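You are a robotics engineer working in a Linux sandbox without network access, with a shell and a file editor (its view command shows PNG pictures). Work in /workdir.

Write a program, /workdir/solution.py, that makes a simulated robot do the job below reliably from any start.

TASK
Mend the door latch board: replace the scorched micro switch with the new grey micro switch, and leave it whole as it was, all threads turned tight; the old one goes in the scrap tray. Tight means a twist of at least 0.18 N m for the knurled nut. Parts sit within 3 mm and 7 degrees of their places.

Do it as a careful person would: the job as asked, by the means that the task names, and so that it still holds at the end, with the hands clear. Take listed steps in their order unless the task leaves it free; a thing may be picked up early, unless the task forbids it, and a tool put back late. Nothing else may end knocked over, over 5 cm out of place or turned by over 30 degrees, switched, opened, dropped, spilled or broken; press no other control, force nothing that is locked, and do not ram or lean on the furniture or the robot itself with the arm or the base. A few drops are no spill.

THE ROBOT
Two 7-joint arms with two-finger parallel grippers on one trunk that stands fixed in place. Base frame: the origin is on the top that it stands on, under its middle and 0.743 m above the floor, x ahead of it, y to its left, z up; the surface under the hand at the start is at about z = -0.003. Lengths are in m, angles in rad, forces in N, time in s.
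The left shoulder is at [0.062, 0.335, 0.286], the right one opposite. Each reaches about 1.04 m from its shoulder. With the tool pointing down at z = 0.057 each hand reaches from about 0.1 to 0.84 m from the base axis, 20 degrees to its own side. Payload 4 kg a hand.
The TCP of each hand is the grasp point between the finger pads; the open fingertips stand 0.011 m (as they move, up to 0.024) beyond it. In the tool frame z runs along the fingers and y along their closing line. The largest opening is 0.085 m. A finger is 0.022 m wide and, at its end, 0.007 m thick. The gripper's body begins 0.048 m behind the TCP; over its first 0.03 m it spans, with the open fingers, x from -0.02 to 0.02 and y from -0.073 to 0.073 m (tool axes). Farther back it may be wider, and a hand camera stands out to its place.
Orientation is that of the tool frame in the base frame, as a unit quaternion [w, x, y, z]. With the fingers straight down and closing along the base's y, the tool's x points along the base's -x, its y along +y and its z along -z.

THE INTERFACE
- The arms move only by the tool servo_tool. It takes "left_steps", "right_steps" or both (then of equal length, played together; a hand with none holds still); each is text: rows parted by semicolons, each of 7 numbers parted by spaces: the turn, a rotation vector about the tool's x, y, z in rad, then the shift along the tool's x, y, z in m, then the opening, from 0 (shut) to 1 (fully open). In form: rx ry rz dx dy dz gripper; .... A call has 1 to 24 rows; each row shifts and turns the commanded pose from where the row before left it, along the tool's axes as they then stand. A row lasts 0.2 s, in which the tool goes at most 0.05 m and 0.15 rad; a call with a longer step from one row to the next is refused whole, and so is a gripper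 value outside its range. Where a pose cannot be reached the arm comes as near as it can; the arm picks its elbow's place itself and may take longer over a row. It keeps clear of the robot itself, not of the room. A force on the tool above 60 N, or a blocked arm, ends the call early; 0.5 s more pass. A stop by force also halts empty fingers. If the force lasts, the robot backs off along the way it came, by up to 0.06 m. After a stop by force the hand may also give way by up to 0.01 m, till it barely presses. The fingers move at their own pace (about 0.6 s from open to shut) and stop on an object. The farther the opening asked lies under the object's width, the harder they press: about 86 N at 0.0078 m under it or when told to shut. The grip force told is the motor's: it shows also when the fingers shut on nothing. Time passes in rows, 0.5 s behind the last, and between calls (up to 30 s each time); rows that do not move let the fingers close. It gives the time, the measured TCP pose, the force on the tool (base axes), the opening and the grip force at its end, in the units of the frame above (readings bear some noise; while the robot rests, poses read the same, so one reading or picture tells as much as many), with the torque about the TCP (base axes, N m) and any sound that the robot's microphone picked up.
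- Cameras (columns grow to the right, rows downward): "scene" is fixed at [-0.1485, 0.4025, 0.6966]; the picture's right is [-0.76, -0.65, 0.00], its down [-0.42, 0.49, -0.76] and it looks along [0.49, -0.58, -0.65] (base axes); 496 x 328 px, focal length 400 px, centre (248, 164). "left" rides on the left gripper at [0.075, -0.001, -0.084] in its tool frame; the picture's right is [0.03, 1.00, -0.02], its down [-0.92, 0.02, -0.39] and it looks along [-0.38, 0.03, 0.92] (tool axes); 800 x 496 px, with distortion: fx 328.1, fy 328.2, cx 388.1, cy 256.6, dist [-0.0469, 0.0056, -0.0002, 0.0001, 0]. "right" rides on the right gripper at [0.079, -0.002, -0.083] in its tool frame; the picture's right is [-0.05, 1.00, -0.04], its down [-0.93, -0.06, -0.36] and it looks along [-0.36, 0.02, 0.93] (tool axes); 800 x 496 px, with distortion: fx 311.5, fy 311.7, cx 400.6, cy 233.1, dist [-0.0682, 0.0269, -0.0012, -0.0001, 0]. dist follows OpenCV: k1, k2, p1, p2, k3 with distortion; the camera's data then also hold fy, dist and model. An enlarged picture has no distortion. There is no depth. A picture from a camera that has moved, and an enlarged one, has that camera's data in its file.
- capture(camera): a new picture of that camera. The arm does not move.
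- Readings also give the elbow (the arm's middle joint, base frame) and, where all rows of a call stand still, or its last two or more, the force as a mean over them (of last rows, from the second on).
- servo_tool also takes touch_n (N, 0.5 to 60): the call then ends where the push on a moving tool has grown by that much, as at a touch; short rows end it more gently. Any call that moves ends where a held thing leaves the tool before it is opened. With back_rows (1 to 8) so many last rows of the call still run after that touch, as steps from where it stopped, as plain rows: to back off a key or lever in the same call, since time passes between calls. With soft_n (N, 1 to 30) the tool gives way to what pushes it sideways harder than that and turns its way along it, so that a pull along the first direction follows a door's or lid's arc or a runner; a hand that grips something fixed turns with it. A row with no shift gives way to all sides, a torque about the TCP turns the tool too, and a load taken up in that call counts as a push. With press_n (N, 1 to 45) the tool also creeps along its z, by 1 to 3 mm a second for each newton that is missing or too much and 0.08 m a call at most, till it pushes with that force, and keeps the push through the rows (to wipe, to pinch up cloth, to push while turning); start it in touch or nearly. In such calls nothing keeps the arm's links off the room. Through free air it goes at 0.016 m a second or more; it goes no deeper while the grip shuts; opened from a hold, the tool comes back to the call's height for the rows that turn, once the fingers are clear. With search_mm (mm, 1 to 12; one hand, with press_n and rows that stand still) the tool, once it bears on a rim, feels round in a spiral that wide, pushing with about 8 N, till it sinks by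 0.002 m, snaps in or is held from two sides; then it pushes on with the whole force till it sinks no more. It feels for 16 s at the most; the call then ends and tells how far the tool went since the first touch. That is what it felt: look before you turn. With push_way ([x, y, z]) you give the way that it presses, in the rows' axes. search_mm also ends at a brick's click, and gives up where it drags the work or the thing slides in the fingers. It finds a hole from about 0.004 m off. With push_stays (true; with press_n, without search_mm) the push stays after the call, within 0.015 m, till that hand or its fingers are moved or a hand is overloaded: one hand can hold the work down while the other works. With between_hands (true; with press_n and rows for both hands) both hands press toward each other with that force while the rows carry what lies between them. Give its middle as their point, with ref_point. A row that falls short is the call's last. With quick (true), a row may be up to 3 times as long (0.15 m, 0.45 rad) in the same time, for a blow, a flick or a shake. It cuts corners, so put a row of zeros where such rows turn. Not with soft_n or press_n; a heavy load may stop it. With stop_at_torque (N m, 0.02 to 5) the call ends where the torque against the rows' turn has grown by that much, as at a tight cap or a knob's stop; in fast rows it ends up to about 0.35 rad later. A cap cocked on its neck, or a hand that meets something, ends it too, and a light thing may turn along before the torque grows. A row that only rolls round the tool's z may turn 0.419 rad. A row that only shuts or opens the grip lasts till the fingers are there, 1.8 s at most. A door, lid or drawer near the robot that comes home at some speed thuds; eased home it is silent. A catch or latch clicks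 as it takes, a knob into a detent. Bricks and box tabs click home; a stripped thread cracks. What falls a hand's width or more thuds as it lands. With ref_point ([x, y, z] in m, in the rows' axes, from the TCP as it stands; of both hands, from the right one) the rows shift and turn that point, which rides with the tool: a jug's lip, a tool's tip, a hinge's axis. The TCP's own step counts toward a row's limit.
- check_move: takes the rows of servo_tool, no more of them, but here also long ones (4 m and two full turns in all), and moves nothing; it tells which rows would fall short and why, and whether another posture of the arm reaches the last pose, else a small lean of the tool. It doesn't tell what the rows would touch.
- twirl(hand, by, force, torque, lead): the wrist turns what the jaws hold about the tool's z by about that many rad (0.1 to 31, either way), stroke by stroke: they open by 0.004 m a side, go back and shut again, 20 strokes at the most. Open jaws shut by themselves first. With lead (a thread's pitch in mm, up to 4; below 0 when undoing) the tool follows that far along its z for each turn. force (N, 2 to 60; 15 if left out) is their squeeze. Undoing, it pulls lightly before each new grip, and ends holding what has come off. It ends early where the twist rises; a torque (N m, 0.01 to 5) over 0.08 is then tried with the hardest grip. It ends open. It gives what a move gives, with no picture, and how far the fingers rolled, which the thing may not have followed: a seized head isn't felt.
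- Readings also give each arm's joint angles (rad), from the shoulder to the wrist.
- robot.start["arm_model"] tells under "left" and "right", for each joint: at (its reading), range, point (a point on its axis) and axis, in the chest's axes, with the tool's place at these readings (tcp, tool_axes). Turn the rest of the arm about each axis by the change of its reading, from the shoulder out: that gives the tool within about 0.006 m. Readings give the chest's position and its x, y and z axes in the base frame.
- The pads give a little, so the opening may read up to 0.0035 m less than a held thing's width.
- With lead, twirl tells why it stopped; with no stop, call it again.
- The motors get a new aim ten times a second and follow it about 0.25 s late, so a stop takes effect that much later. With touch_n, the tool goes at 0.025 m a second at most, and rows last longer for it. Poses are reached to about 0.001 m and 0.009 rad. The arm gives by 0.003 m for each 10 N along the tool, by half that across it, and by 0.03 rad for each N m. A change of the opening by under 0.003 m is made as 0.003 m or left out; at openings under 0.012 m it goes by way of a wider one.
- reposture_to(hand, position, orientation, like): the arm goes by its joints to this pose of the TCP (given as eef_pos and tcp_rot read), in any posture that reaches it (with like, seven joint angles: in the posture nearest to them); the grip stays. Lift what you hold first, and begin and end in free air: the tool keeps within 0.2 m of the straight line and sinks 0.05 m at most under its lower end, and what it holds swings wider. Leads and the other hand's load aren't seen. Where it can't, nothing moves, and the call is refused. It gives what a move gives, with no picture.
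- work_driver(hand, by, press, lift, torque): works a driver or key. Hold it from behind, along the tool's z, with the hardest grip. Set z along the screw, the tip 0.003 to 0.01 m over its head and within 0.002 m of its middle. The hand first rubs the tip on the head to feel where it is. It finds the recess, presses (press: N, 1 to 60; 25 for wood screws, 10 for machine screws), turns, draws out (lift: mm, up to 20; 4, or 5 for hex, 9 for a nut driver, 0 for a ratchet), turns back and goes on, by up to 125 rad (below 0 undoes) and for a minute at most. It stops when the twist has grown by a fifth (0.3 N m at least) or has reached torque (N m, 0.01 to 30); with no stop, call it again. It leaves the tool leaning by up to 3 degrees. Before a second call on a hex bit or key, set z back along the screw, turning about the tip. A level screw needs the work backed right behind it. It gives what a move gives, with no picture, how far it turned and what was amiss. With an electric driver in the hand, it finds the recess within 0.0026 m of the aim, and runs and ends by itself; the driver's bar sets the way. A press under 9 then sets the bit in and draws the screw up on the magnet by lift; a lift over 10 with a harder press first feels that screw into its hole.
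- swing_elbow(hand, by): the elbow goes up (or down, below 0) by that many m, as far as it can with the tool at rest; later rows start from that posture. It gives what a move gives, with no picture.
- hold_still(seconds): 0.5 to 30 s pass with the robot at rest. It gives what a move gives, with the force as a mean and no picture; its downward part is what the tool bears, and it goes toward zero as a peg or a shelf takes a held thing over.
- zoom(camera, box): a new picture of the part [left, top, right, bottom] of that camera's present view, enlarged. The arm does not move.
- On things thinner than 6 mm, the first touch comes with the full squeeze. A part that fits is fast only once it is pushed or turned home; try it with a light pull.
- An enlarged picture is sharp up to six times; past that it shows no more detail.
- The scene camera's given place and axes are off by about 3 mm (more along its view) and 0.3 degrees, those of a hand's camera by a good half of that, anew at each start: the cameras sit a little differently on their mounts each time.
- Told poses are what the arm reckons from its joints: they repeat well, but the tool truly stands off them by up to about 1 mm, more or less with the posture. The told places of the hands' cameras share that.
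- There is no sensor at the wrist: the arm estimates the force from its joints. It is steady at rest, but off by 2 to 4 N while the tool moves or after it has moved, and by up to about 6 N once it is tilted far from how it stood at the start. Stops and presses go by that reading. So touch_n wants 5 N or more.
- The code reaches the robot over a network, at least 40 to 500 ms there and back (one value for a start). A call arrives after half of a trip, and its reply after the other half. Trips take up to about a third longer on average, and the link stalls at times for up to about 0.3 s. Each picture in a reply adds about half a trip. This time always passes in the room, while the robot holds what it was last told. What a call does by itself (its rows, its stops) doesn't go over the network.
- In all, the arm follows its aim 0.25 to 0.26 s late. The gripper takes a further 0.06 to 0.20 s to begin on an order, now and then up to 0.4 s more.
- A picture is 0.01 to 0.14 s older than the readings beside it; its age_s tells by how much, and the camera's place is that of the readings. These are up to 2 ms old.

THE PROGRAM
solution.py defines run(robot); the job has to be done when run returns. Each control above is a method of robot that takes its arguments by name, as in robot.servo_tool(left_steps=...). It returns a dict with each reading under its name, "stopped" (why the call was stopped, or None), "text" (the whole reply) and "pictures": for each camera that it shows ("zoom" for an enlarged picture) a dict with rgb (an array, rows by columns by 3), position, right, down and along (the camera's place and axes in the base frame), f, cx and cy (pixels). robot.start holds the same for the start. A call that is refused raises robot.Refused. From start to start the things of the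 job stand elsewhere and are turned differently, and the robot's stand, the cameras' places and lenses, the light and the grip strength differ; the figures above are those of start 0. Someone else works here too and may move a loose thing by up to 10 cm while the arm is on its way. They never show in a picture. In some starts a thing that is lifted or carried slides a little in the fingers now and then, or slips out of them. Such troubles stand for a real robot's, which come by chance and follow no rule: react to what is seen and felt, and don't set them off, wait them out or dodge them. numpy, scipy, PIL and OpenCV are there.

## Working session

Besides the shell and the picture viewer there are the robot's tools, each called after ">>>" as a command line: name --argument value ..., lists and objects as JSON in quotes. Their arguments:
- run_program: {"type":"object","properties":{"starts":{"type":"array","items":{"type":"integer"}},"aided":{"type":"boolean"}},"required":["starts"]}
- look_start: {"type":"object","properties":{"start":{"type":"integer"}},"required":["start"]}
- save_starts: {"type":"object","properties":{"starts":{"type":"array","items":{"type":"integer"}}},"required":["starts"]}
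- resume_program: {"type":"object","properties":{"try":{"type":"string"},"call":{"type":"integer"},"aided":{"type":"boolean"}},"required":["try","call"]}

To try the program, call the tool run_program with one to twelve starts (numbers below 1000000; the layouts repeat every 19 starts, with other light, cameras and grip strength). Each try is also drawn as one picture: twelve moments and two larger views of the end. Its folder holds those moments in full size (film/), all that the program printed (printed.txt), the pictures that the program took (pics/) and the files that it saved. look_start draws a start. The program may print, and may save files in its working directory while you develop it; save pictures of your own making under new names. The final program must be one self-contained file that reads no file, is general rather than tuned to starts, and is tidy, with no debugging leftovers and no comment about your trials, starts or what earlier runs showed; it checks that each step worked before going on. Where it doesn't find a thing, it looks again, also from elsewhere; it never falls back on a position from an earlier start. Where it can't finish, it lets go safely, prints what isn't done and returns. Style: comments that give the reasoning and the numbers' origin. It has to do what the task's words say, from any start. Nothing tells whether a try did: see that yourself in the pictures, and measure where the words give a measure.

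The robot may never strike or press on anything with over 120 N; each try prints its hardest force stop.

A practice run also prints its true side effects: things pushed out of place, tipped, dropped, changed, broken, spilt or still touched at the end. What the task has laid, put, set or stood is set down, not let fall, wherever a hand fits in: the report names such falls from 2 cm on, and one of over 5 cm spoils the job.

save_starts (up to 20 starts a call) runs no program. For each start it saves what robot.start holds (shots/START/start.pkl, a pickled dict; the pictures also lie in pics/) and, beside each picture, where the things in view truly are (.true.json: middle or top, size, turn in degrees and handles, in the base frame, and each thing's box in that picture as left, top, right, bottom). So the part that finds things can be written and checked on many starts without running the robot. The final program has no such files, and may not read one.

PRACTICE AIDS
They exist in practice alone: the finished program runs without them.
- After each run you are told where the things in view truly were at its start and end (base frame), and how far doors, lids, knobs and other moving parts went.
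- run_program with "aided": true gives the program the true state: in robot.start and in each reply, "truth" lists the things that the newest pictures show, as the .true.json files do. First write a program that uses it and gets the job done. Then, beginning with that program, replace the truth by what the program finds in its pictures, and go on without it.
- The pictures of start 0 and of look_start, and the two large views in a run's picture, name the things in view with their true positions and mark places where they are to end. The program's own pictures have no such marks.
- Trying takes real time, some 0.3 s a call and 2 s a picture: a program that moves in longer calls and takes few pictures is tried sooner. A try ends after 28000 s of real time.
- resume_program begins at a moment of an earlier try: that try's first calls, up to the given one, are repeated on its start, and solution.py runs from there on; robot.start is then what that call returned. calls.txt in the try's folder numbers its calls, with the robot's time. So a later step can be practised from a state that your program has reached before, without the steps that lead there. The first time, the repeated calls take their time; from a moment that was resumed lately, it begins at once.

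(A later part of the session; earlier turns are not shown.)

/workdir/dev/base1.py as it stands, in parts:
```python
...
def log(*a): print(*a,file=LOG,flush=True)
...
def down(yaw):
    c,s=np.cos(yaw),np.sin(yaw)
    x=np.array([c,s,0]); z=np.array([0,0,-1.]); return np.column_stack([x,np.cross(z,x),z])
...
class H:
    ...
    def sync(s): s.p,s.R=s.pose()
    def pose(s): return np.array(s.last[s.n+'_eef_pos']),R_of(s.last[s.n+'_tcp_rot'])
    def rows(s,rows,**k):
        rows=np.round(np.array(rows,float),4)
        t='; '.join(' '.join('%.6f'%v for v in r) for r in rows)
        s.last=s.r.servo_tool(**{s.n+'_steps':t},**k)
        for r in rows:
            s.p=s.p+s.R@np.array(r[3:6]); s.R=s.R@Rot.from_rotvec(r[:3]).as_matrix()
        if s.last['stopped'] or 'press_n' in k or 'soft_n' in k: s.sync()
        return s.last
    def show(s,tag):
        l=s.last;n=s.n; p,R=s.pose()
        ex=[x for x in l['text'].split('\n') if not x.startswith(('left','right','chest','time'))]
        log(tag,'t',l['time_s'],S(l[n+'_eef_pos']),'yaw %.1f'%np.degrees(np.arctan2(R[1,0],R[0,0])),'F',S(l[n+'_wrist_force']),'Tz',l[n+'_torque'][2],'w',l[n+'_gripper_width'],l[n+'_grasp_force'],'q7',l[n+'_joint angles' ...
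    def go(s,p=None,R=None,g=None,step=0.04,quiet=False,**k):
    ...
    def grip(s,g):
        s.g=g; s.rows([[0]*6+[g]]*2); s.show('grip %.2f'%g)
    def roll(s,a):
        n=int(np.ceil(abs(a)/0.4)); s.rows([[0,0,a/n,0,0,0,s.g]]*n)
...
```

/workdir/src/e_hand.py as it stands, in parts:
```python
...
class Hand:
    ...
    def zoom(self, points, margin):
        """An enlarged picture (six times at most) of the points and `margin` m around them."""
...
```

```bash
cd /workdir && cut -c1-250 runs/013*/log.txt
```

```text
go [0.2293,-0.1136,0.0651] t 518.1 [0.2295,-0.1142,0.0652] yaw -137.7 F [-0.5,-1.6,-0.1] Tz 0.1 w 0.0331 0.0 q7 0.447 
   T [([0.229, -0.114, 0.042], 126.0, 0, [0.034, 0.051])]
stroke 0 t 527.5 [0.2293,-0.1139,0.0647] yaw 130.6 F [-2.0,-0.7,0.6] Tz 0.0 w 0.0252 30.9 q7 2.206 
   T [([0.229, -0.114, 0.042], -57.0, 0, [0.034, 0.05])]
stroke 1 t 536.1 [0.2293,-0.1137,0.0656] yaw -63.3 F [-2.3,-0.5,-0.7] Tz -0.26 w 0.0256 30.7 q7 0.616 ['stopped in row 3 (left hand): the torque grew by the amount asked; the commanded pose is now the measured one']
   T [([0.229, -0.114, 0.042], -75.0, 0, [0.034, 0.05])]
grip 0.39 t 537.5 [0.2293,-0.1137,0.0656] yaw -63.3 F [-2.7,-0.4,-0.8] Tz -0.26 w 0.0336 0.0 q7 0.616 
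   T [([0.229, -0.114, 0.042], -75.0, 0, [0.034, 0.05])]
go [0.2293,-0.1136,0.0651] t 538.9 [0.2288,-0.114,0.0651] yaw -45.6 F [0.7,0.0,-1.8] Tz -0.08 w 0.0336 0.0 q7 0.344 
grip 0.00 t 540.3 [0.2293,-0.1137,0.0651] yaw -45.8 F [0.8,0.2,-1.3] Tz -0.05 w 0.0252 78.8 q7 0.346 
step t 541.5 [0.2293,-0.1137,0.0651] yaw -48.7 F [-1.3,0.3,-1.1] Tz -0.03 w 0.0252 78.4 q7 0.387 
step t 542.8 [0.2293,-0.1137,0.0651] yaw -51.6 F [-1.4,0.2,-2.3] Tz 0.04 w 0.0252 79.2 q7 0.442 
step t 544.0 [0.2294,-0.1138,0.0652] yaw -54.3 F [-1.4,1.0,-1.3] Tz 0.03 w 0.0252 78.5 q7 0.478 
   T [([0.229, -0.114, 0.042], -83.0, 0, [0.034, 0.05])]
step t 545.4 [0.2294,-0.1138,0.0652] yaw -57.0 F [-1.4,1.4,-2.5] Tz -0.12 w 0.0252 78.5 q7 0.518 
step t 546.6 [0.2294,-0.1138,0.0652] yaw -60.1 F [-1.9,2.4,-3.0] Tz -0.1 w 0.0252 78.2 q7 0.564 
step t 547.8 [0.2294,-0.1138,0.0652] yaw -63.0 F [-0.8,1.1,-1.8] Tz 0.06 w 0.0252 78.4 q7 0.606 
   T [([0.229, -0.114, 0.042], -92.0, 0, [0.034, 0.05])]
step t 549.2 [0.2294,-0.1138,0.0652] yaw -65.8 F [0.0,0.9,-0.8] Tz 0.11 w 0.0252 78.9 q7 0.648 
step t 550.4 [0.2294,-0.1138,0.0652] yaw -68.7 F [-0.6,0.5,-1.3] Tz -0.06 w 0.0252 79.1 q7 0.695 
step t 551.6 [0.2294,-0.1138,0.0652] yaw -71.4 F [-0.5,0.2,0.5] Tz -0.1 w 0.0252 78.6 q7 0.737 
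   T [([0.229, -0.114, 0.042], -101.0, 0, [0.034, 0.05])]
step t 553.0 [0.2294,-0.1138,0.0652] yaw -74.3 F [-1.3,0.4,0.4] Tz 0.02 w 0.0252 78.2 q7 0.777 
step t 554.2 [0.2294,-0.1138,0.0652] yaw -77.1 F [-1.2,1.0,-0.2] Tz -0.22 w 0.0252 78.7 q7 0.817 
step t 555.5 [0.2294,-0.1138,0.0652] yaw -80.0 F [-0.7,1.5,-0.6] Tz -0.22 w 0.0252 79.2 q7 0.857 
   T [([0.229, -0.114, 0.042], -109.0, 0, [0.034, 0.05])]
step t 557.2 [0.2294,-0.1138,0.0652] yaw -88.7 F [-2.1,0.8,0.3] Tz 0.04 w 0.0252 78.9 q7 0.991 
step t 558.9 [0.2293,-0.1138,0.0652] yaw -97.1 F [-0.2,0.5,0.4] Tz 0.03 w 0.0252 79.3 q7 1.108 
step t 560.5 [0.2293,-0.1138,0.0651] yaw -105.8 F [-0.5,-1.8,-1.4] Tz -0.1 w 0.0252 78.4 q7 1.239 
   T [([0.229, -0.114, 0.042], -135.0, 0, [0.034, 0.05])]
step t 562.3 [0.2293,-0.1138,0.0651] yaw -114.6 F [0.5,-1.4,-1.1] Tz 0.03 w 0.0252 78.6 q7 1.36 
step t 563.9 [0.2293,-0.1138,0.0651] yaw -122.9 F [-0.7,-0.5,-2.3] Tz -0.01 w 0.0252 78.7 q7 1.482 
step t 565.5 [0.2293,-0.1138,0.0651] yaw -131.7 F [-2.6,0.1,-1.2] Tz -0.08 w 0.0252 78.3 q7 1.609 
   T [([0.229, -0.114, 0.042], -161.0, 0, [0.034, 0.05])]
step t 567.3 [0.2294,-0.1138,0.0651] yaw -140.2 F [-2.4,-1.6,0.4] Tz -0.04 w 0.0252 78.7 q7 1.726 
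step t 568.9 [0.2293,-0.1137,0.065] yaw -149.0 F [-0.5,-1.5,-1.9] Tz 0.01 w 0.0252 78.8 q7 1.857 
step t 570.7 [0.2293,-0.1137,0.065] yaw -157.3 F [-0.1,-0.1,-2.3] Tz -0.01 w 0.0252 79.1 q7 1.967 
   T [([0.229, -0.114, 0.042], 173.0, 0, [0.034, 0.05])]
step t 572.4 [0.2293,-0.1137,0.065] yaw -165.9 F [-1.0,0.2,-1.5] Tz 0.03 w 0.0252 78.8 q7 2.094 
step t 574.1 [0.2293,-0.1137,0.065] yaw -174.3 F [-0.9,0.5,-1.1] Tz 0.14 w 0.0252 78.4 q7 2.204 
step t 575.7 [0.2293,-0.1137,0.065] yaw 177.1 F [-2.7,0.2,-1.4] Tz -0.06 w 0.0252 78.6 q7 2.33 
   T [([0.229, -0.114, 0.042], 148.0, 0, [0.033, 0.05])]
```

```bash
cd /workdir && cp dev/base1.py solution.py && cat >> solution.py <<'E'
def nut(h):
    r=h.r.zoom(camera='left',box=[250,250,550,436]); t=[t for t in r['truth'] if 'nut' in t['name']][0]
    l=h.last; p,R=h.pose(); ex=[x for x in l['text'].split('\n') if not x.startswith(('left','right','chest','time'))]
    log('yaw %.1f'%np.degrees(np.arctan2(R[1,0],R[0,0])),'Tz',l['left_torque'][2],'Fz',l['left_wrist_force'][2],l['left_grasp_force'],'nut',t['yaw'],t['foot_top_z'],ex or '')
def run(robot):
    L=H(robot,'left'); L.g=0.39; p=np.array([0.2293,-0.1136,L.p[2]]); y0=np.arctan2(L.R[1,0],L.R[0,0])
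    L.go(p,down(y0)); L.roll(-1.6)
    for k in range(14):
        L.go(p,down(y0+1.6),quiet=True)
        L.g=0.265; L.rows([[0]*6+[L.g]]*2)
        n=1 if k<10 else 4
        for i in range(n):
            L.rows([[0,0,0.2,0,0,0.00003,L.g]]*(16//n))
            if k>7: nut(L)
        L.g=0.39; L.rows([[0]*6+[L.g]]*2); L.roll(-3.2)
    L.go(p,down(y0+1.6)); L.grip(0)
    for k in range(20):
        L.rows([[0,0,0.05,0,0,0,L.g]]*(1 if k<10 else 4)+[[0]*6+[L.g]]*2); nut(L)
E
```

```text
(no output)
```

>>> resume_program --try "011_start7" --call 313 --aided true

```text
start 7: the program ran to its end; ended at 715 s after 144 calls; force stops 0; side effects: latch nut0 is still touched; picture: runs/014_start7/film.png
truly, at the start (base frame, m): cam lever middle [0.293, -0.122, 0.02], turned -48.0 degrees; cam lever middle [0.358, -0.194, 0.02], turned -48.0 degrees; red micro switch middle [0.25, -0.144, 0.019], turned -138.0 degrees; grey micro switch middle [0.45, -0.176, 0.003], turned 52.0 degrees; blue micro switch middle [0.317, -0.217, 0.019], turned -138.0 degrees; keeper bar middle [0.286, -0.176, 0.033], turned -48.0 degrees; knurled nut middle [0.229, -0.114, 0.038], turned -48.0 degrees; knurled nut middle [0.344, -0.239, 0.038], turned -48.0 degrees; scorched micro switch middle [0.284, -0.18, 0.019], turned -138.0 degrees; latch leaflet middle [0.55, -0.091, 0.127], turned -46.0 degrees; scrap tray middle [0.155, 0.075, 0.011], turned -35.0 degrees
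truly, at the end (base frame, m): cam lever middle [0.293, -0.122, 0.02], turned -48.0 degrees; cam lever middle [0.358, -0.194, 0.02], turned -48.0 degrees; red micro switch middle [0.25, -0.144, 0.019], turned -138.0 degrees; grey micro switch middle [0.284, -0.18, 0.019], turned -137.0 degrees; blue micro switch middle [0.317, -0.217, 0.019], turned -138.0 degrees; keeper bar middle [0.287, -0.176, 0.033], turned -48.0 degrees; knurled nut middle [0.229, -0.114, 0.038], turned -172.0 degrees; knurled nut middle [0.281, -0.301, 0.006], turned 122.0 degrees; scorched micro switch middle [0.156, 0.076, 0.006], turned -94.0 degrees; latch scrap top [0.155, 0.075, 0.001], turned -35.0 degrees; scrap tray middle [0.155, 0.075, 0.011], turned -35.0 degrees; latch leaflet middle [0.55, -0.091, 0.127], turned -46.0 degrees
```

```bash
cd /workdir && cut -c1-250 runs/014*/log.txt
```

```text
go [0.2293,-0.1136,0.0651] t 518.1 [0.2295,-0.1142,0.0652] yaw -137.7 F [-0.5,-1.6,-0.1] Tz 0.09 w 0.0331 0.0 q7 0.447 
yaw 130.5 Tz -0.04 Fz -1.1 13.9 nut -87.0 [0.03, 0.047] 
yaw 130.5 Tz 0.0 Fz 0.4 17.6 nut 90.0 [0.03, 0.047] 
yaw -91.9 Tz 0.02 Fz 1.0 16.1 nut 45.0 [0.03, 0.046] 
yaw -137.9 Tz 0.08 Fz -1.4 16.5 nut -1.0 [0.03, 0.046] 
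yaw 176.3 Tz -0.17 Fz 0.7 16.4 nut -47.0 [0.03, 0.046] 
yaw 131.1 Tz 0.36 Fz -1.1 17.5 nut -76.0 [0.03, 0.046] 
yaw -91.5 Tz 0.35 Fz -1.3 17.6 nut -77.0 [0.03, 0.046] 
yaw -137.3 Tz 0.1 Fz -0.9 17.5 nut -78.0 [0.03, 0.046] 
yaw 176.6 Tz -0.02 Fz 0.1 13.6 nut -78.0 [0.03, 0.046] 
yaw 131.2 Tz -0.01 Fz 0.2 15.5 nut -79.0 [0.03, 0.046] 
yaw -91.5 Tz 0.24 Fz -0.2 18.5 nut -79.0 [0.03, 0.046] 
yaw -137.4 Tz 0.24 Fz -0.1 18.8 nut -79.0 [0.03, 0.046] 
yaw 176.4 Tz 0.0 Fz -1.5 15.4 nut -80.0 [0.03, 0.046] 
yaw 130.8 Tz 0.36 Fz -0.1 15.8 nut -80.0 [0.03, 0.046] 
yaw -91.7 Tz 0.19 Fz -0.2 19.1 nut -81.0 [0.03, 0.046] 
yaw -137.4 Tz 0.11 Fz 0.0 19.8 nut -81.0 [0.03, 0.046] 
yaw 176.6 Tz 0.07 Fz -0.3 16.3 nut -82.0 [0.03, 0.046] 
yaw 130.9 Tz 0.13 Fz -0.7 16.3 nut -82.0 [0.03, 0.046] 
go [0.2293,-0.1136,0.0651] t 678.8 [0.2292,-0.1139,0.0656] yaw -46.3 F [-0.3,0.9,-1.2] Tz -0.14 w 0.0331 0.0 q7 0.396 
grip 0.00 t 680.2 [0.2293,-0.1138,0.0657] yaw -46.3 F [0.0,1.8,0.9] Tz 0.0 w 0.0244 78.8 q7 0.396 
yaw -48.8 Tz 0.26 Fz -0.4 79.0 nut -84.0 [0.03, 0.046] 
yaw -51.4 Tz 0.07 Fz 2.9 78.5 nut -87.0 [0.03, 0.046] 
yaw -54.4 Tz 0.36 Fz 4.4 79.2 nut -90.0 [0.03, 0.046] 
yaw -57.4 Tz 0.54 Fz 2.7 78.8 nut -92.0 [0.03, 0.046] 
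yaw -59.9 Tz 0.06 Fz 2.5 78.7 nut -95.0 [0.03, 0.046] 
yaw -63.1 Tz 0.8 Fz 1.9 78.4 nut -98.0 [0.03, 0.046] 
yaw -65.7 Tz -0.05 Fz 2.3 78.9 nut -100.0 [0.03, 0.046] 
yaw -68.5 Tz -0.24 Fz 1.2 78.8 nut -103.0 [0.03, 0.046] 
yaw -71.2 Tz 0.25 Fz 2.0 78.9 nut -105.0 [0.03, 0.046] 
yaw -73.9 Tz 0.25 Fz 0.1 78.2 nut -108.0 [0.03, 0.046] 
yaw -85.4 Tz 0.03 Fz 1.0 78.6 nut -119.0 [0.03, 0.046] 
yaw -96.3 Tz 0.41 Fz 0.6 79.3 nut -129.0 [0.03, 0.046] 
yaw -107.7 Tz 0.59 Fz 1.4 78.3 nut -139.0 [0.03, 0.046] 
yaw -118.8 Tz 0.76 Fz -0.8 78.4 nut -149.0 [0.03, 0.046] 
yaw -130.8 Tz 0.28 Fz 0.6 78.8 nut -158.0 [0.03, 0.046] 
yaw -142.0 Tz 0.81 Fz -0.3 78.9 nut -160.0 [0.03, 0.046] 
yaw -154.0 Tz 0.25 Fz -0.7 79.0 nut -161.0 [0.03, 0.046] 
yaw -164.5 Tz 0.64 Fz 0.9 78.8 nut -162.0 [0.03, 0.046] 
yaw -175.8 Tz 1.09 Fz -0.8 79.0 nut -170.0 [0.03, 0.046] 
yaw 172.1 Tz 0.61 Fz -0.9 79.2 nut -172.0 [0.03, 0.046] 
```

```bash
cd /workdir
grep -n zoom runs/014_start7/calls.txt | tail -40 | head -6; cp dev/base1.py solution.py && cat >> solution.py <<'E'
def yaw(h): R=h.pose()[1]; return np.arctan2(R[1,0],R[0,0])
def nut(h):
    r=h.r.zoom(camera='left',box=[250,250,550,436]); return [t for t in r['truth'] if 'nut' in t['name']][0]['yaw']
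def run(robot):
    L=H(robot,'left'); L.grip(0.39); L.roll(-3.0)
    for k,a in enumerate([0.3,0.3,0.3,0.3]+[0.25]*9+[0.3]*8):
        if k in(8,14): L.roll(-2.0)
        L.g=0; L.rows([[0]*6+[L.g]]*2); y0=yaw(L); t0=L.last['left_torque'][2]
        L.rows([[0,0,a/3,0,0,0.00001,L.g]]*3+[[0]*6+[L.g]]*2); y1=yaw(L); t1=L.last['left_torque'][2]; q1=np.array(L.last['left_joint angles'])
        ex=[x for x in L.last['text'].split('\n') if not x.startswith(('left','right','chest','time'))]
        L.g=0.39; L.rows([[0]*6+[L.g]]*3); y2=yaw(L); t2=L.last['left_torque'][2]
        L.rows([[0]*6+[L.g]]*3); t3=L.last['left_torque'][2]
        w=lambda x:(x+np.pi)%(2*np.pi)-np.pi
        log('nut',nut(L),'lag %.2f spring %.2f'%(w(y1-y0+a)/.03,w(y1-y2)/.03),'T',t0,t1,t2,t3,'dq',np.round((L.last['left_joint angles']-q1)*1e3).astype(int),ex or '')
E
```

```text
308:308 510.8 s zoom
311:311 514.3 s zoom
359:359 611.2 s zoom
365:365 621.7 s zoom
371:371 630.0 s zoom
373:373 631.6 s zoom
```

>>> resume_program --try "014_start7" --call 372 --aided true

```text
start 7: the program ran to its end; ended at 765 s after 109 calls; force stops 0; side effects: the hand isn't clear of latch nut0; picture: runs/015_start7/film.png
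truly, at the start (base frame, m): cam lever middle [0.293, -0.122, 0.02], turned -48.0 degrees; cam lever middle [0.358, -0.194, 0.02], turned -48.0 degrees; red micro switch middle [0.25, -0.144, 0.019], turned -138.0 degrees; grey micro switch middle [0.45, -0.176, 0.003], turned 52.0 degrees; blue micro switch middle [0.317, -0.217, 0.019], turned -138.0 degrees; keeper bar middle [0.286, -0.176, 0.033], turned -48.0 degrees; knurled nut middle [0.229, -0.114, 0.038], turned -48.0 degrees; knurled nut middle [0.344, -0.239, 0.038], turned -48.0 degrees; scorched micro switch middle [0.284, -0.18, 0.019], turned -138.0 degrees; latch leaflet middle [0.55, -0.091, 0.127], turned -46.0 degrees; scrap tray middle [0.155, 0.075, 0.011], turned -35.0 degrees
truly, at the end (base frame, m): cam lever middle [0.293, -0.122, 0.02], turned -48.0 degrees; cam lever middle [0.358, -0.194, 0.02], turned -48.0 degrees; red micro switch middle [0.25, -0.144, 0.019], turned -138.0 degrees; grey micro switch middle [0.284, -0.18, 0.019], turned -138.0 degrees; blue micro switch middle [0.317, -0.217, 0.019], turned -138.0 degrees; keeper bar middle [0.287, -0.176, 0.033], turned -48.0 degrees; knurled nut middle [0.229, -0.114, 0.038], turned 180.0 degrees; knurled nut middle [0.281, -0.301, 0.006], turned 122.0 degrees; scorched micro switch middle [0.156, 0.076, 0.006], turned -94.0 degrees; latch scrap top [0.155, 0.075, 0.001], turned -35.0 degrees; scrap tray middle [0.155, 0.075, 0.011], turned -35.0 degrees; latch leaflet middle [0.55, -0.091, 0.127], turned -46.0 degrees
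```

```bash
cd /workdir && cut -c1-250 runs/015*/log.txt; cp dev/base1.py solution.py && cat >> solution.py <<'E'
def nut(h):
    r=h.r.zoom(camera='left',box=[250,250,550,436]); return [t for t in r['truth'] if 'nut' in t['name']][0]['yaw']
def run(robot):
    L=H(robot,'left'); L.grip(0.39); p,R=L.p.copy(),L.R.copy()
    for by,tq in ((0.4,0.3),(1.5,0.3),(1.5,0.3),(1.5,0.3),(1.5,0.4),(1.5,0.4),(1.5,0.6),(1.5,0.9),(1.5,1.5)):
        L.last=robot.twirl(hand='left',by=by,torque=tq,lead=0.8); L.sync(); L.show('twirl %s %s'%(by,tq)); log('nut',nut(L))
        L.go(p,R,quiet=True)
E
```

```text
grip 0.39 t 633.0 [0.2293,-0.1139,0.0652] yaw -137.8 F [-1.7,1.1,-1.5] Tz 0.07 w 0.0331 0.2 q7 1.744 
nut -18.0 lag -0.07 spring 0.00 T 0.02 0.21 0.23 0.23 dq [0 0 0 0 0 0 0] 
nut -36.0 lag -0.10 spring 0.00 T 0.2 0.09 0.1 0.07 dq [0 0 0 0 0 0 0] 
nut -53.0 lag 0.10 spring 0.00 T 0.08 0.16 0.0 0.01 dq [0 0 0 0 0 0 0] 
nut -70.0 lag 0.27 spring 0.06 T -0.05 -0.07 0.12 0.13 dq [ 0  0  0 -1  2  2  0] 
nut -84.0 lag 0.06 spring 0.00 T 0.1 -0.08 0.0 -0.01 dq [0 0 0 1 0 0 0] 
nut -98.0 lag 0.13 spring 0.33 T -0.38 0.71 -0.11 -0.11 dq [-2 -1 -3  0  2 -1  8] 
nut -111.0 lag 0.43 spring 0.33 T -0.09 0.33 -0.06 -0.08 dq [ 0  0 -3  0  2  0  8] 
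nut -124.0 lag 0.50 spring 0.66 T 0.17 0.1 -0.17 -0.18 dq [-3  0 -7 -1  4 -2 16] 
nut -133.0 lag 0.85 spring 0.67 T -0.13 0.93 -0.06 -0.04 dq [ 0 -2 -3  0  6 -4 16] 
nut -146.0 lag 0.79 spring 1.00 T -0.14 0.78 0.02 0.01 dq [-4 -3 -7  0  5 -6 25] 
nut -158.0 lag 1.15 spring 1.22 T 0.51 1.28 -0.07 -0.09 dq [-5 -3 -9  0  7 -3 33] 
nut -160.0 lag 0.94 spring 0.99 T -0.05 0.82 0.09 0.11 dq [-1 -3 -5  2  7 -3 23] 
nut -161.0 lag 0.65 spring 0.66 T 0.2 0.39 0.11 0.09 dq [-3 -1 -6  2  2 -4 14] 
nut -167.0 lag 0.99 spring 0.72 T -0.11 0.66 -0.04 -0.02 dq [-3 -2 -5  0  5 -1 20] 
nut -173.0 lag 0.94 spring 1.03 T 0.29 0.81 0.06 0.05 dq [ 0 -3 -5  1  5 -5 24] 
nut -174.0 lag 0.54 spring 0.41 T 0.1 0.41 0.0 0.03 dq [-2  0 -1  0  2 -1  7] 
nut -176.0 lag 1.38 spring 1.33 T -0.16 1.4 0.04 0.02 dq [-11  -1 -10  -4   7   2  33] 
nut -177.0 lag 0.68 spring 0.67 T 0.2 0.64 0.04 0.04 dq [ 0  3 -2 -9 10 10  8] 
nut -178.0 lag 0.78 spring 0.91 T 0.01 0.46 0.03 0.01 dq [-1 -2 -7  0  7 -4 23] 
nut -180.0 lag 0.82 spring 0.84 T 0.7 0.75 0.08 0.04 dq [-2  0 -5  0  9 -2 16] 
nut 180.0 lag 0.48 spring 0.39 T 0.16 0.73 0.09 0.11 dq [ 0  0 -3 -1  3 -2  9] 
```

>>> resume_program --try "014_start7" --call 372 --aided true

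```text
start 7: the program ran to its end; ended at 754 s after 28 calls; force stops 0; side effects: the hand isn't clear of latch nut0; picture: runs/016_start7/film.png
truly, at the start (base frame, m): cam lever middle [0.293, -0.122, 0.02], turned -48.0 degrees; cam lever middle [0.358, -0.194, 0.02], turned -48.0 degrees; red micro switch middle [0.25, -0.144, 0.019], turned -138.0 degrees; grey micro switch middle [0.45, -0.176, 0.003], turned 52.0 degrees; blue micro switch middle [0.317, -0.217, 0.019], turned -138.0 degrees; keeper bar middle [0.286, -0.176, 0.033], turned -48.0 degrees; knurled nut middle [0.229, -0.114, 0.038], turned -48.0 degrees; knurled nut middle [0.344, -0.239, 0.038], turned -48.0 degrees; scorched micro switch middle [0.284, -0.18, 0.019], turned -138.0 degrees; latch leaflet middle [0.55, -0.091, 0.127], turned -46.0 degrees; scrap tray middle [0.155, 0.075, 0.011], turned -35.0 degrees
truly, at the end (base frame, m): cam lever middle [0.293, -0.122, 0.02], turned -48.0 degrees; cam lever middle [0.358, -0.194, 0.02], turned -48.0 degrees; red micro switch middle [0.25, -0.144, 0.019], turned -138.0 degrees; grey micro switch middle [0.284, -0.18, 0.019], turned -137.0 degrees; blue micro switch middle [0.317, -0.217, 0.019], turned -138.0 degrees; keeper bar middle [0.287, -0.176, 0.033], turned -48.0 degrees; knurled nut middle [0.229, -0.114, 0.038], turned -163.0 degrees; knurled nut middle [0.281, -0.301, 0.006], turned 122.0 degrees; scrap tray middle [0.155, 0.075, 0.011], turned -35.0 degrees; latch leaflet middle [0.55, -0.091, 0.127], turned -46.0 degrees
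```

```bash
cd /workdir && cut -c1-420 runs/016*/log.txt
```

```text
grip 0.39 t 633.0 [0.2293,-0.1139,0.0652] yaw -137.8 F [-1.7,1.1,-1.5] Tz 0.07 w 0.0331 0.2 q7 1.744 
twirl 0.4 0.3 t 638.5 [0.2292,-0.1139,0.0652] yaw -160.7 F [-2.1,0.6,0.5] Tz 0.03 w 0.0376 0.1 q7 1.902 ['fingers rolled: 0.401', 'strokes: 1']
nut -24.0
twirl 1.5 0.3 t 653.2 [0.2293,-0.1139,0.0647] yaw -152.5 F [-2.1,-0.5,-1.0] Tz 0.08 w 0.0367 0.0 q7 1.737 ['fingers rolled: 0.541', 'strokes: 2', 'stopped: the twist at the wrist rose to the torque asked for']
nut -70.0
twirl 1.5 0.3 t 666.2 [0.2291,-0.1141,0.064] yaw -151.8 F [0.2,0.0,0.3] Tz 0.0 w 0.0376 0.1 q7 1.695 ['fingers rolled: 0.175', 'strokes: 2', 'stopped: the twist at the wrist rose to the torque asked for']
nut -83.0
twirl 1.5 0.3 t 678.8 [0.2289,-0.1145,0.0647] yaw -138.5 F [-0.9,0.3,-1.1] Tz -0.17 w 0.0379 0.0 q7 1.491 ['fingers rolled: 0.017', 'strokes: 2', 'stopped: the twist at the wrist rose to the torque asked for']
nut -85.0
twirl 1.5 0.4 t 691.4 [0.2292,-0.1141,0.0649] yaw -140.5 F [-0.3,0.7,0.5] Tz -0.16 w 0.0379 0.1 q7 1.499 ['fingers rolled: 0.017', 'strokes: 2', 'stopped: the twist at the wrist rose to the torque asked for']
nut -89.0
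twirl 1.5 0.4 t 704.4 [0.2293,-0.1141,0.0641] yaw -138.2 F [-0.3,-0.4,0.9] Tz 0.06 w 0.0379 0.0 q7 1.456 ['fingers rolled: 0.0', 'strokes: 2', 'stopped: the twist at the wrist rose to the torque asked for']
nut -91.0
twirl 1.5 0.6 t 718.2 [0.229,-0.1142,0.0647] yaw -153.3 F [-0.1,1.0,-0.1] Tz 0.15 w 0.0379 0.0 q7 1.634 ['fingers rolled: 0.017', 'strokes: 2', 'stopped: the twist at the wrist rose to the torque asked for']
nut -109.0
twirl 1.5 0.9 t 731.3 [0.2291,-0.114,0.0645] yaw -150.0 F [1.4,-0.9,-1.2] Tz 0.01 w 0.0372 0.0 q7 1.569 ['fingers rolled: 0.017', 'strokes: 2', 'stopped: the twist at the wrist rose to the torque asked for']
nut -116.0
twirl 1.5 1.5 t 751.3 [0.2289,-0.1138,0.0658] yaw 170.1 F [-0.3,1.0,-0.3] Tz -0.07 w 0.0379 0.0 q7 1.663 ['fingers rolled: 1.501', 'strokes: 2']
nut -163.0
```

```bash
cd /workdir && wc -l src/*.py && cat dev/build.py dev/wrap.py
```

```text
   84 src/a_geom.py
  165 src/b_shape.py
  217 src/c_view.py
   55 src/d_room.py
  292 src/e_hand.py
  105 src/f_parts.py
  440 src/g_job.py
 1358 total
import sys,glob,re
s=''.join(open(f).read() for f in sorted(glob.glob('/workdir/src/*.py')))
if 'final' in sys.argv: s=''.join(l for l in s.splitlines(True) if '#DEV' not in l)
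else:
    s+=''.join(open(f).read() for f in sys.argv[1:] if f.endswith('.py'))+open('/workdir/dev/wrap.py').read()
compile(s,'solution.py','exec'); open('/workdir/solution.py','w').write(s); print(s.count('\n'),'lines')


# ======== development wrapper (not part of the final program)
import pickle, time, traceback
np.set_printoptions(precision=3, suppress=True, linewidth=200, legacy='1.25')
_LOG = open('log.txt', 'w'); _S = dict(n=0, truth={}, last=None)
def _f(a):
    if isinstance(a, (float, np.floating)): return '%.4g' % a
    if isinstance(a, (list, tuple, np.ndarray)): return '[' + ' '.join(_f(x) for x in np.round(np.ravel(a), 3)) + ']'
    return str(a)
def log(*a): print('   ', *map(_f, a), file=_LOG, flush=True)
def shown(tag, v, shape, pose, score, *more):
    im = (255 * (v.rgb / 255) ** 0.7).astype('u1'); P, n, _ = v.outline(shape, pose)
    for x in v.project(P): cv2.circle(im, tuple(np.round(x * 8).astype(int)), 12, (255, 0, 255), -1, cv2.LINE_AA, 3)
    cv2.putText(im, '%d %s %.2f' % (_S['n'], tag, score), (5, 485), 0, 0.9, (255, 255, 0), 2)
    cv2.imwrite('o%03d_%s.jpg' % (_S['n'], tag.replace(' ', '_')), im[..., ::-1], [cv2.IMWRITE_JPEG_QUALITY, 80])
    lo, hi = shape.samples[:, 0].min(0) * [1, 1, 0], shape.samples[:, 0].max(0); c = pose((lo + hi) / 2)
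    key = 'keeper' if tag.startswith('board') or 'bar' in tag else 'nut' if 'nut' in tag else 'tray' if 'tray' in tag else 'micro'
    if tag.startswith('board'): c = pose([0, 0, 33.55 * shape.unit])
    T = [t for t in _S['truth'] if key in t['name'] and 'centre' in t]; e = ''
    if T and 'near' not in tag:
        t = min(T, key=lambda t: norm(t['centre'] - c)); e = 'ERR %s yaw %.1f/%s tilt %.1f/%s' % (_f(np.round((c - t['centre']) / MM, 1)), np.degrees(wrap(pose.yaw - (np.pi / 2 if key == 'micro' else 0))), t['yaw'], np.degrees(np.arccos(min(1, pose.R[2, 2]))), t['tilt'])
        if tag == 'board': e += ' size %s' % t['size'][0]
    log(tag, 'score %.2f' % score, pose.p, *[np.round(m, 2) for m in more], e)
class _Spy:
    def __init__(s, r): s._r = r; s.start = r.start; s.Refused = r.Refused
    def __getattr__(s, name):
        def call(**k):
            try: r = getattr(s._r, name)(**k)
            except s.Refused as e:
                print('REFUSED', name, e, file=_LOG, flush=True); raise
            _S['n'] += 1
            if r.get('pictures'): _S['truth'] = r.get('truth') or []
            side = 'right' if 'right_steps' in k or k.get('hand') == 'right' else 'left'
            o = {a: b for a, b in k.items() if a not in ('left_steps', 'right_steps', 'hand', 'position', 'orientation', 'like', 'push_way')}
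            if name in ('capture', 'zoom'): return r
            if name == 'check_move':
                if 'short' in r['text'] and side + ' hand would fall short' in r: print(_S['n'], 'check', r['text'][:230], file=_LOG, flush=True)
                return r
            rows = k.get(side + '_steps', '').split(';')
            ex = ['TOUCH' if 'changed by as much' in x else x[:300] for x in r['text'].split('\n') if not x.startswith(('left', 'right', 'chest', 'time'))]
            print(_S['n'], 't%.0f' % r['time_s'], name[:5], side[0], len(rows), rows[-1][-6:-2], o or '', _f(np.array(r[side + '_eef_pos']) * 1e3), 'F', _f(r[side + '_wrist_force']), 'Tz', r[side + '_torque'][2], 'w', r[side + '_gripper_width'], r[side + '_grasp_force'], 'q3,7', _f(np.round(r[side + '_joint angles'][2::4], 2)), 'el', _f(np.round(r[side + '_elbow'], 2)), ex or '', file=_LOG, flush=True)
            return r
        return call
_view = Hand.view; _VIEWS = {}
def _keep(self, picture):
    v = _view(self, picture); _VIEWS[_S['n']] = (v.camera.p, v.camera.R, v.tool.p, v.tool.R, self.width, _S['truth']); return v
Hand.view = _keep
_run = run
def run(robot):
    try: _run(_Spy(robot))
    except Exception:
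        print(traceback.format_exc(), file=_LOG, flush=True); print(traceback.format_exc()[-300:])
    finally:
        log('cpu', time.process_time()); pickle.dump(_VIEWS, open('views.pkl', 'wb'))
```

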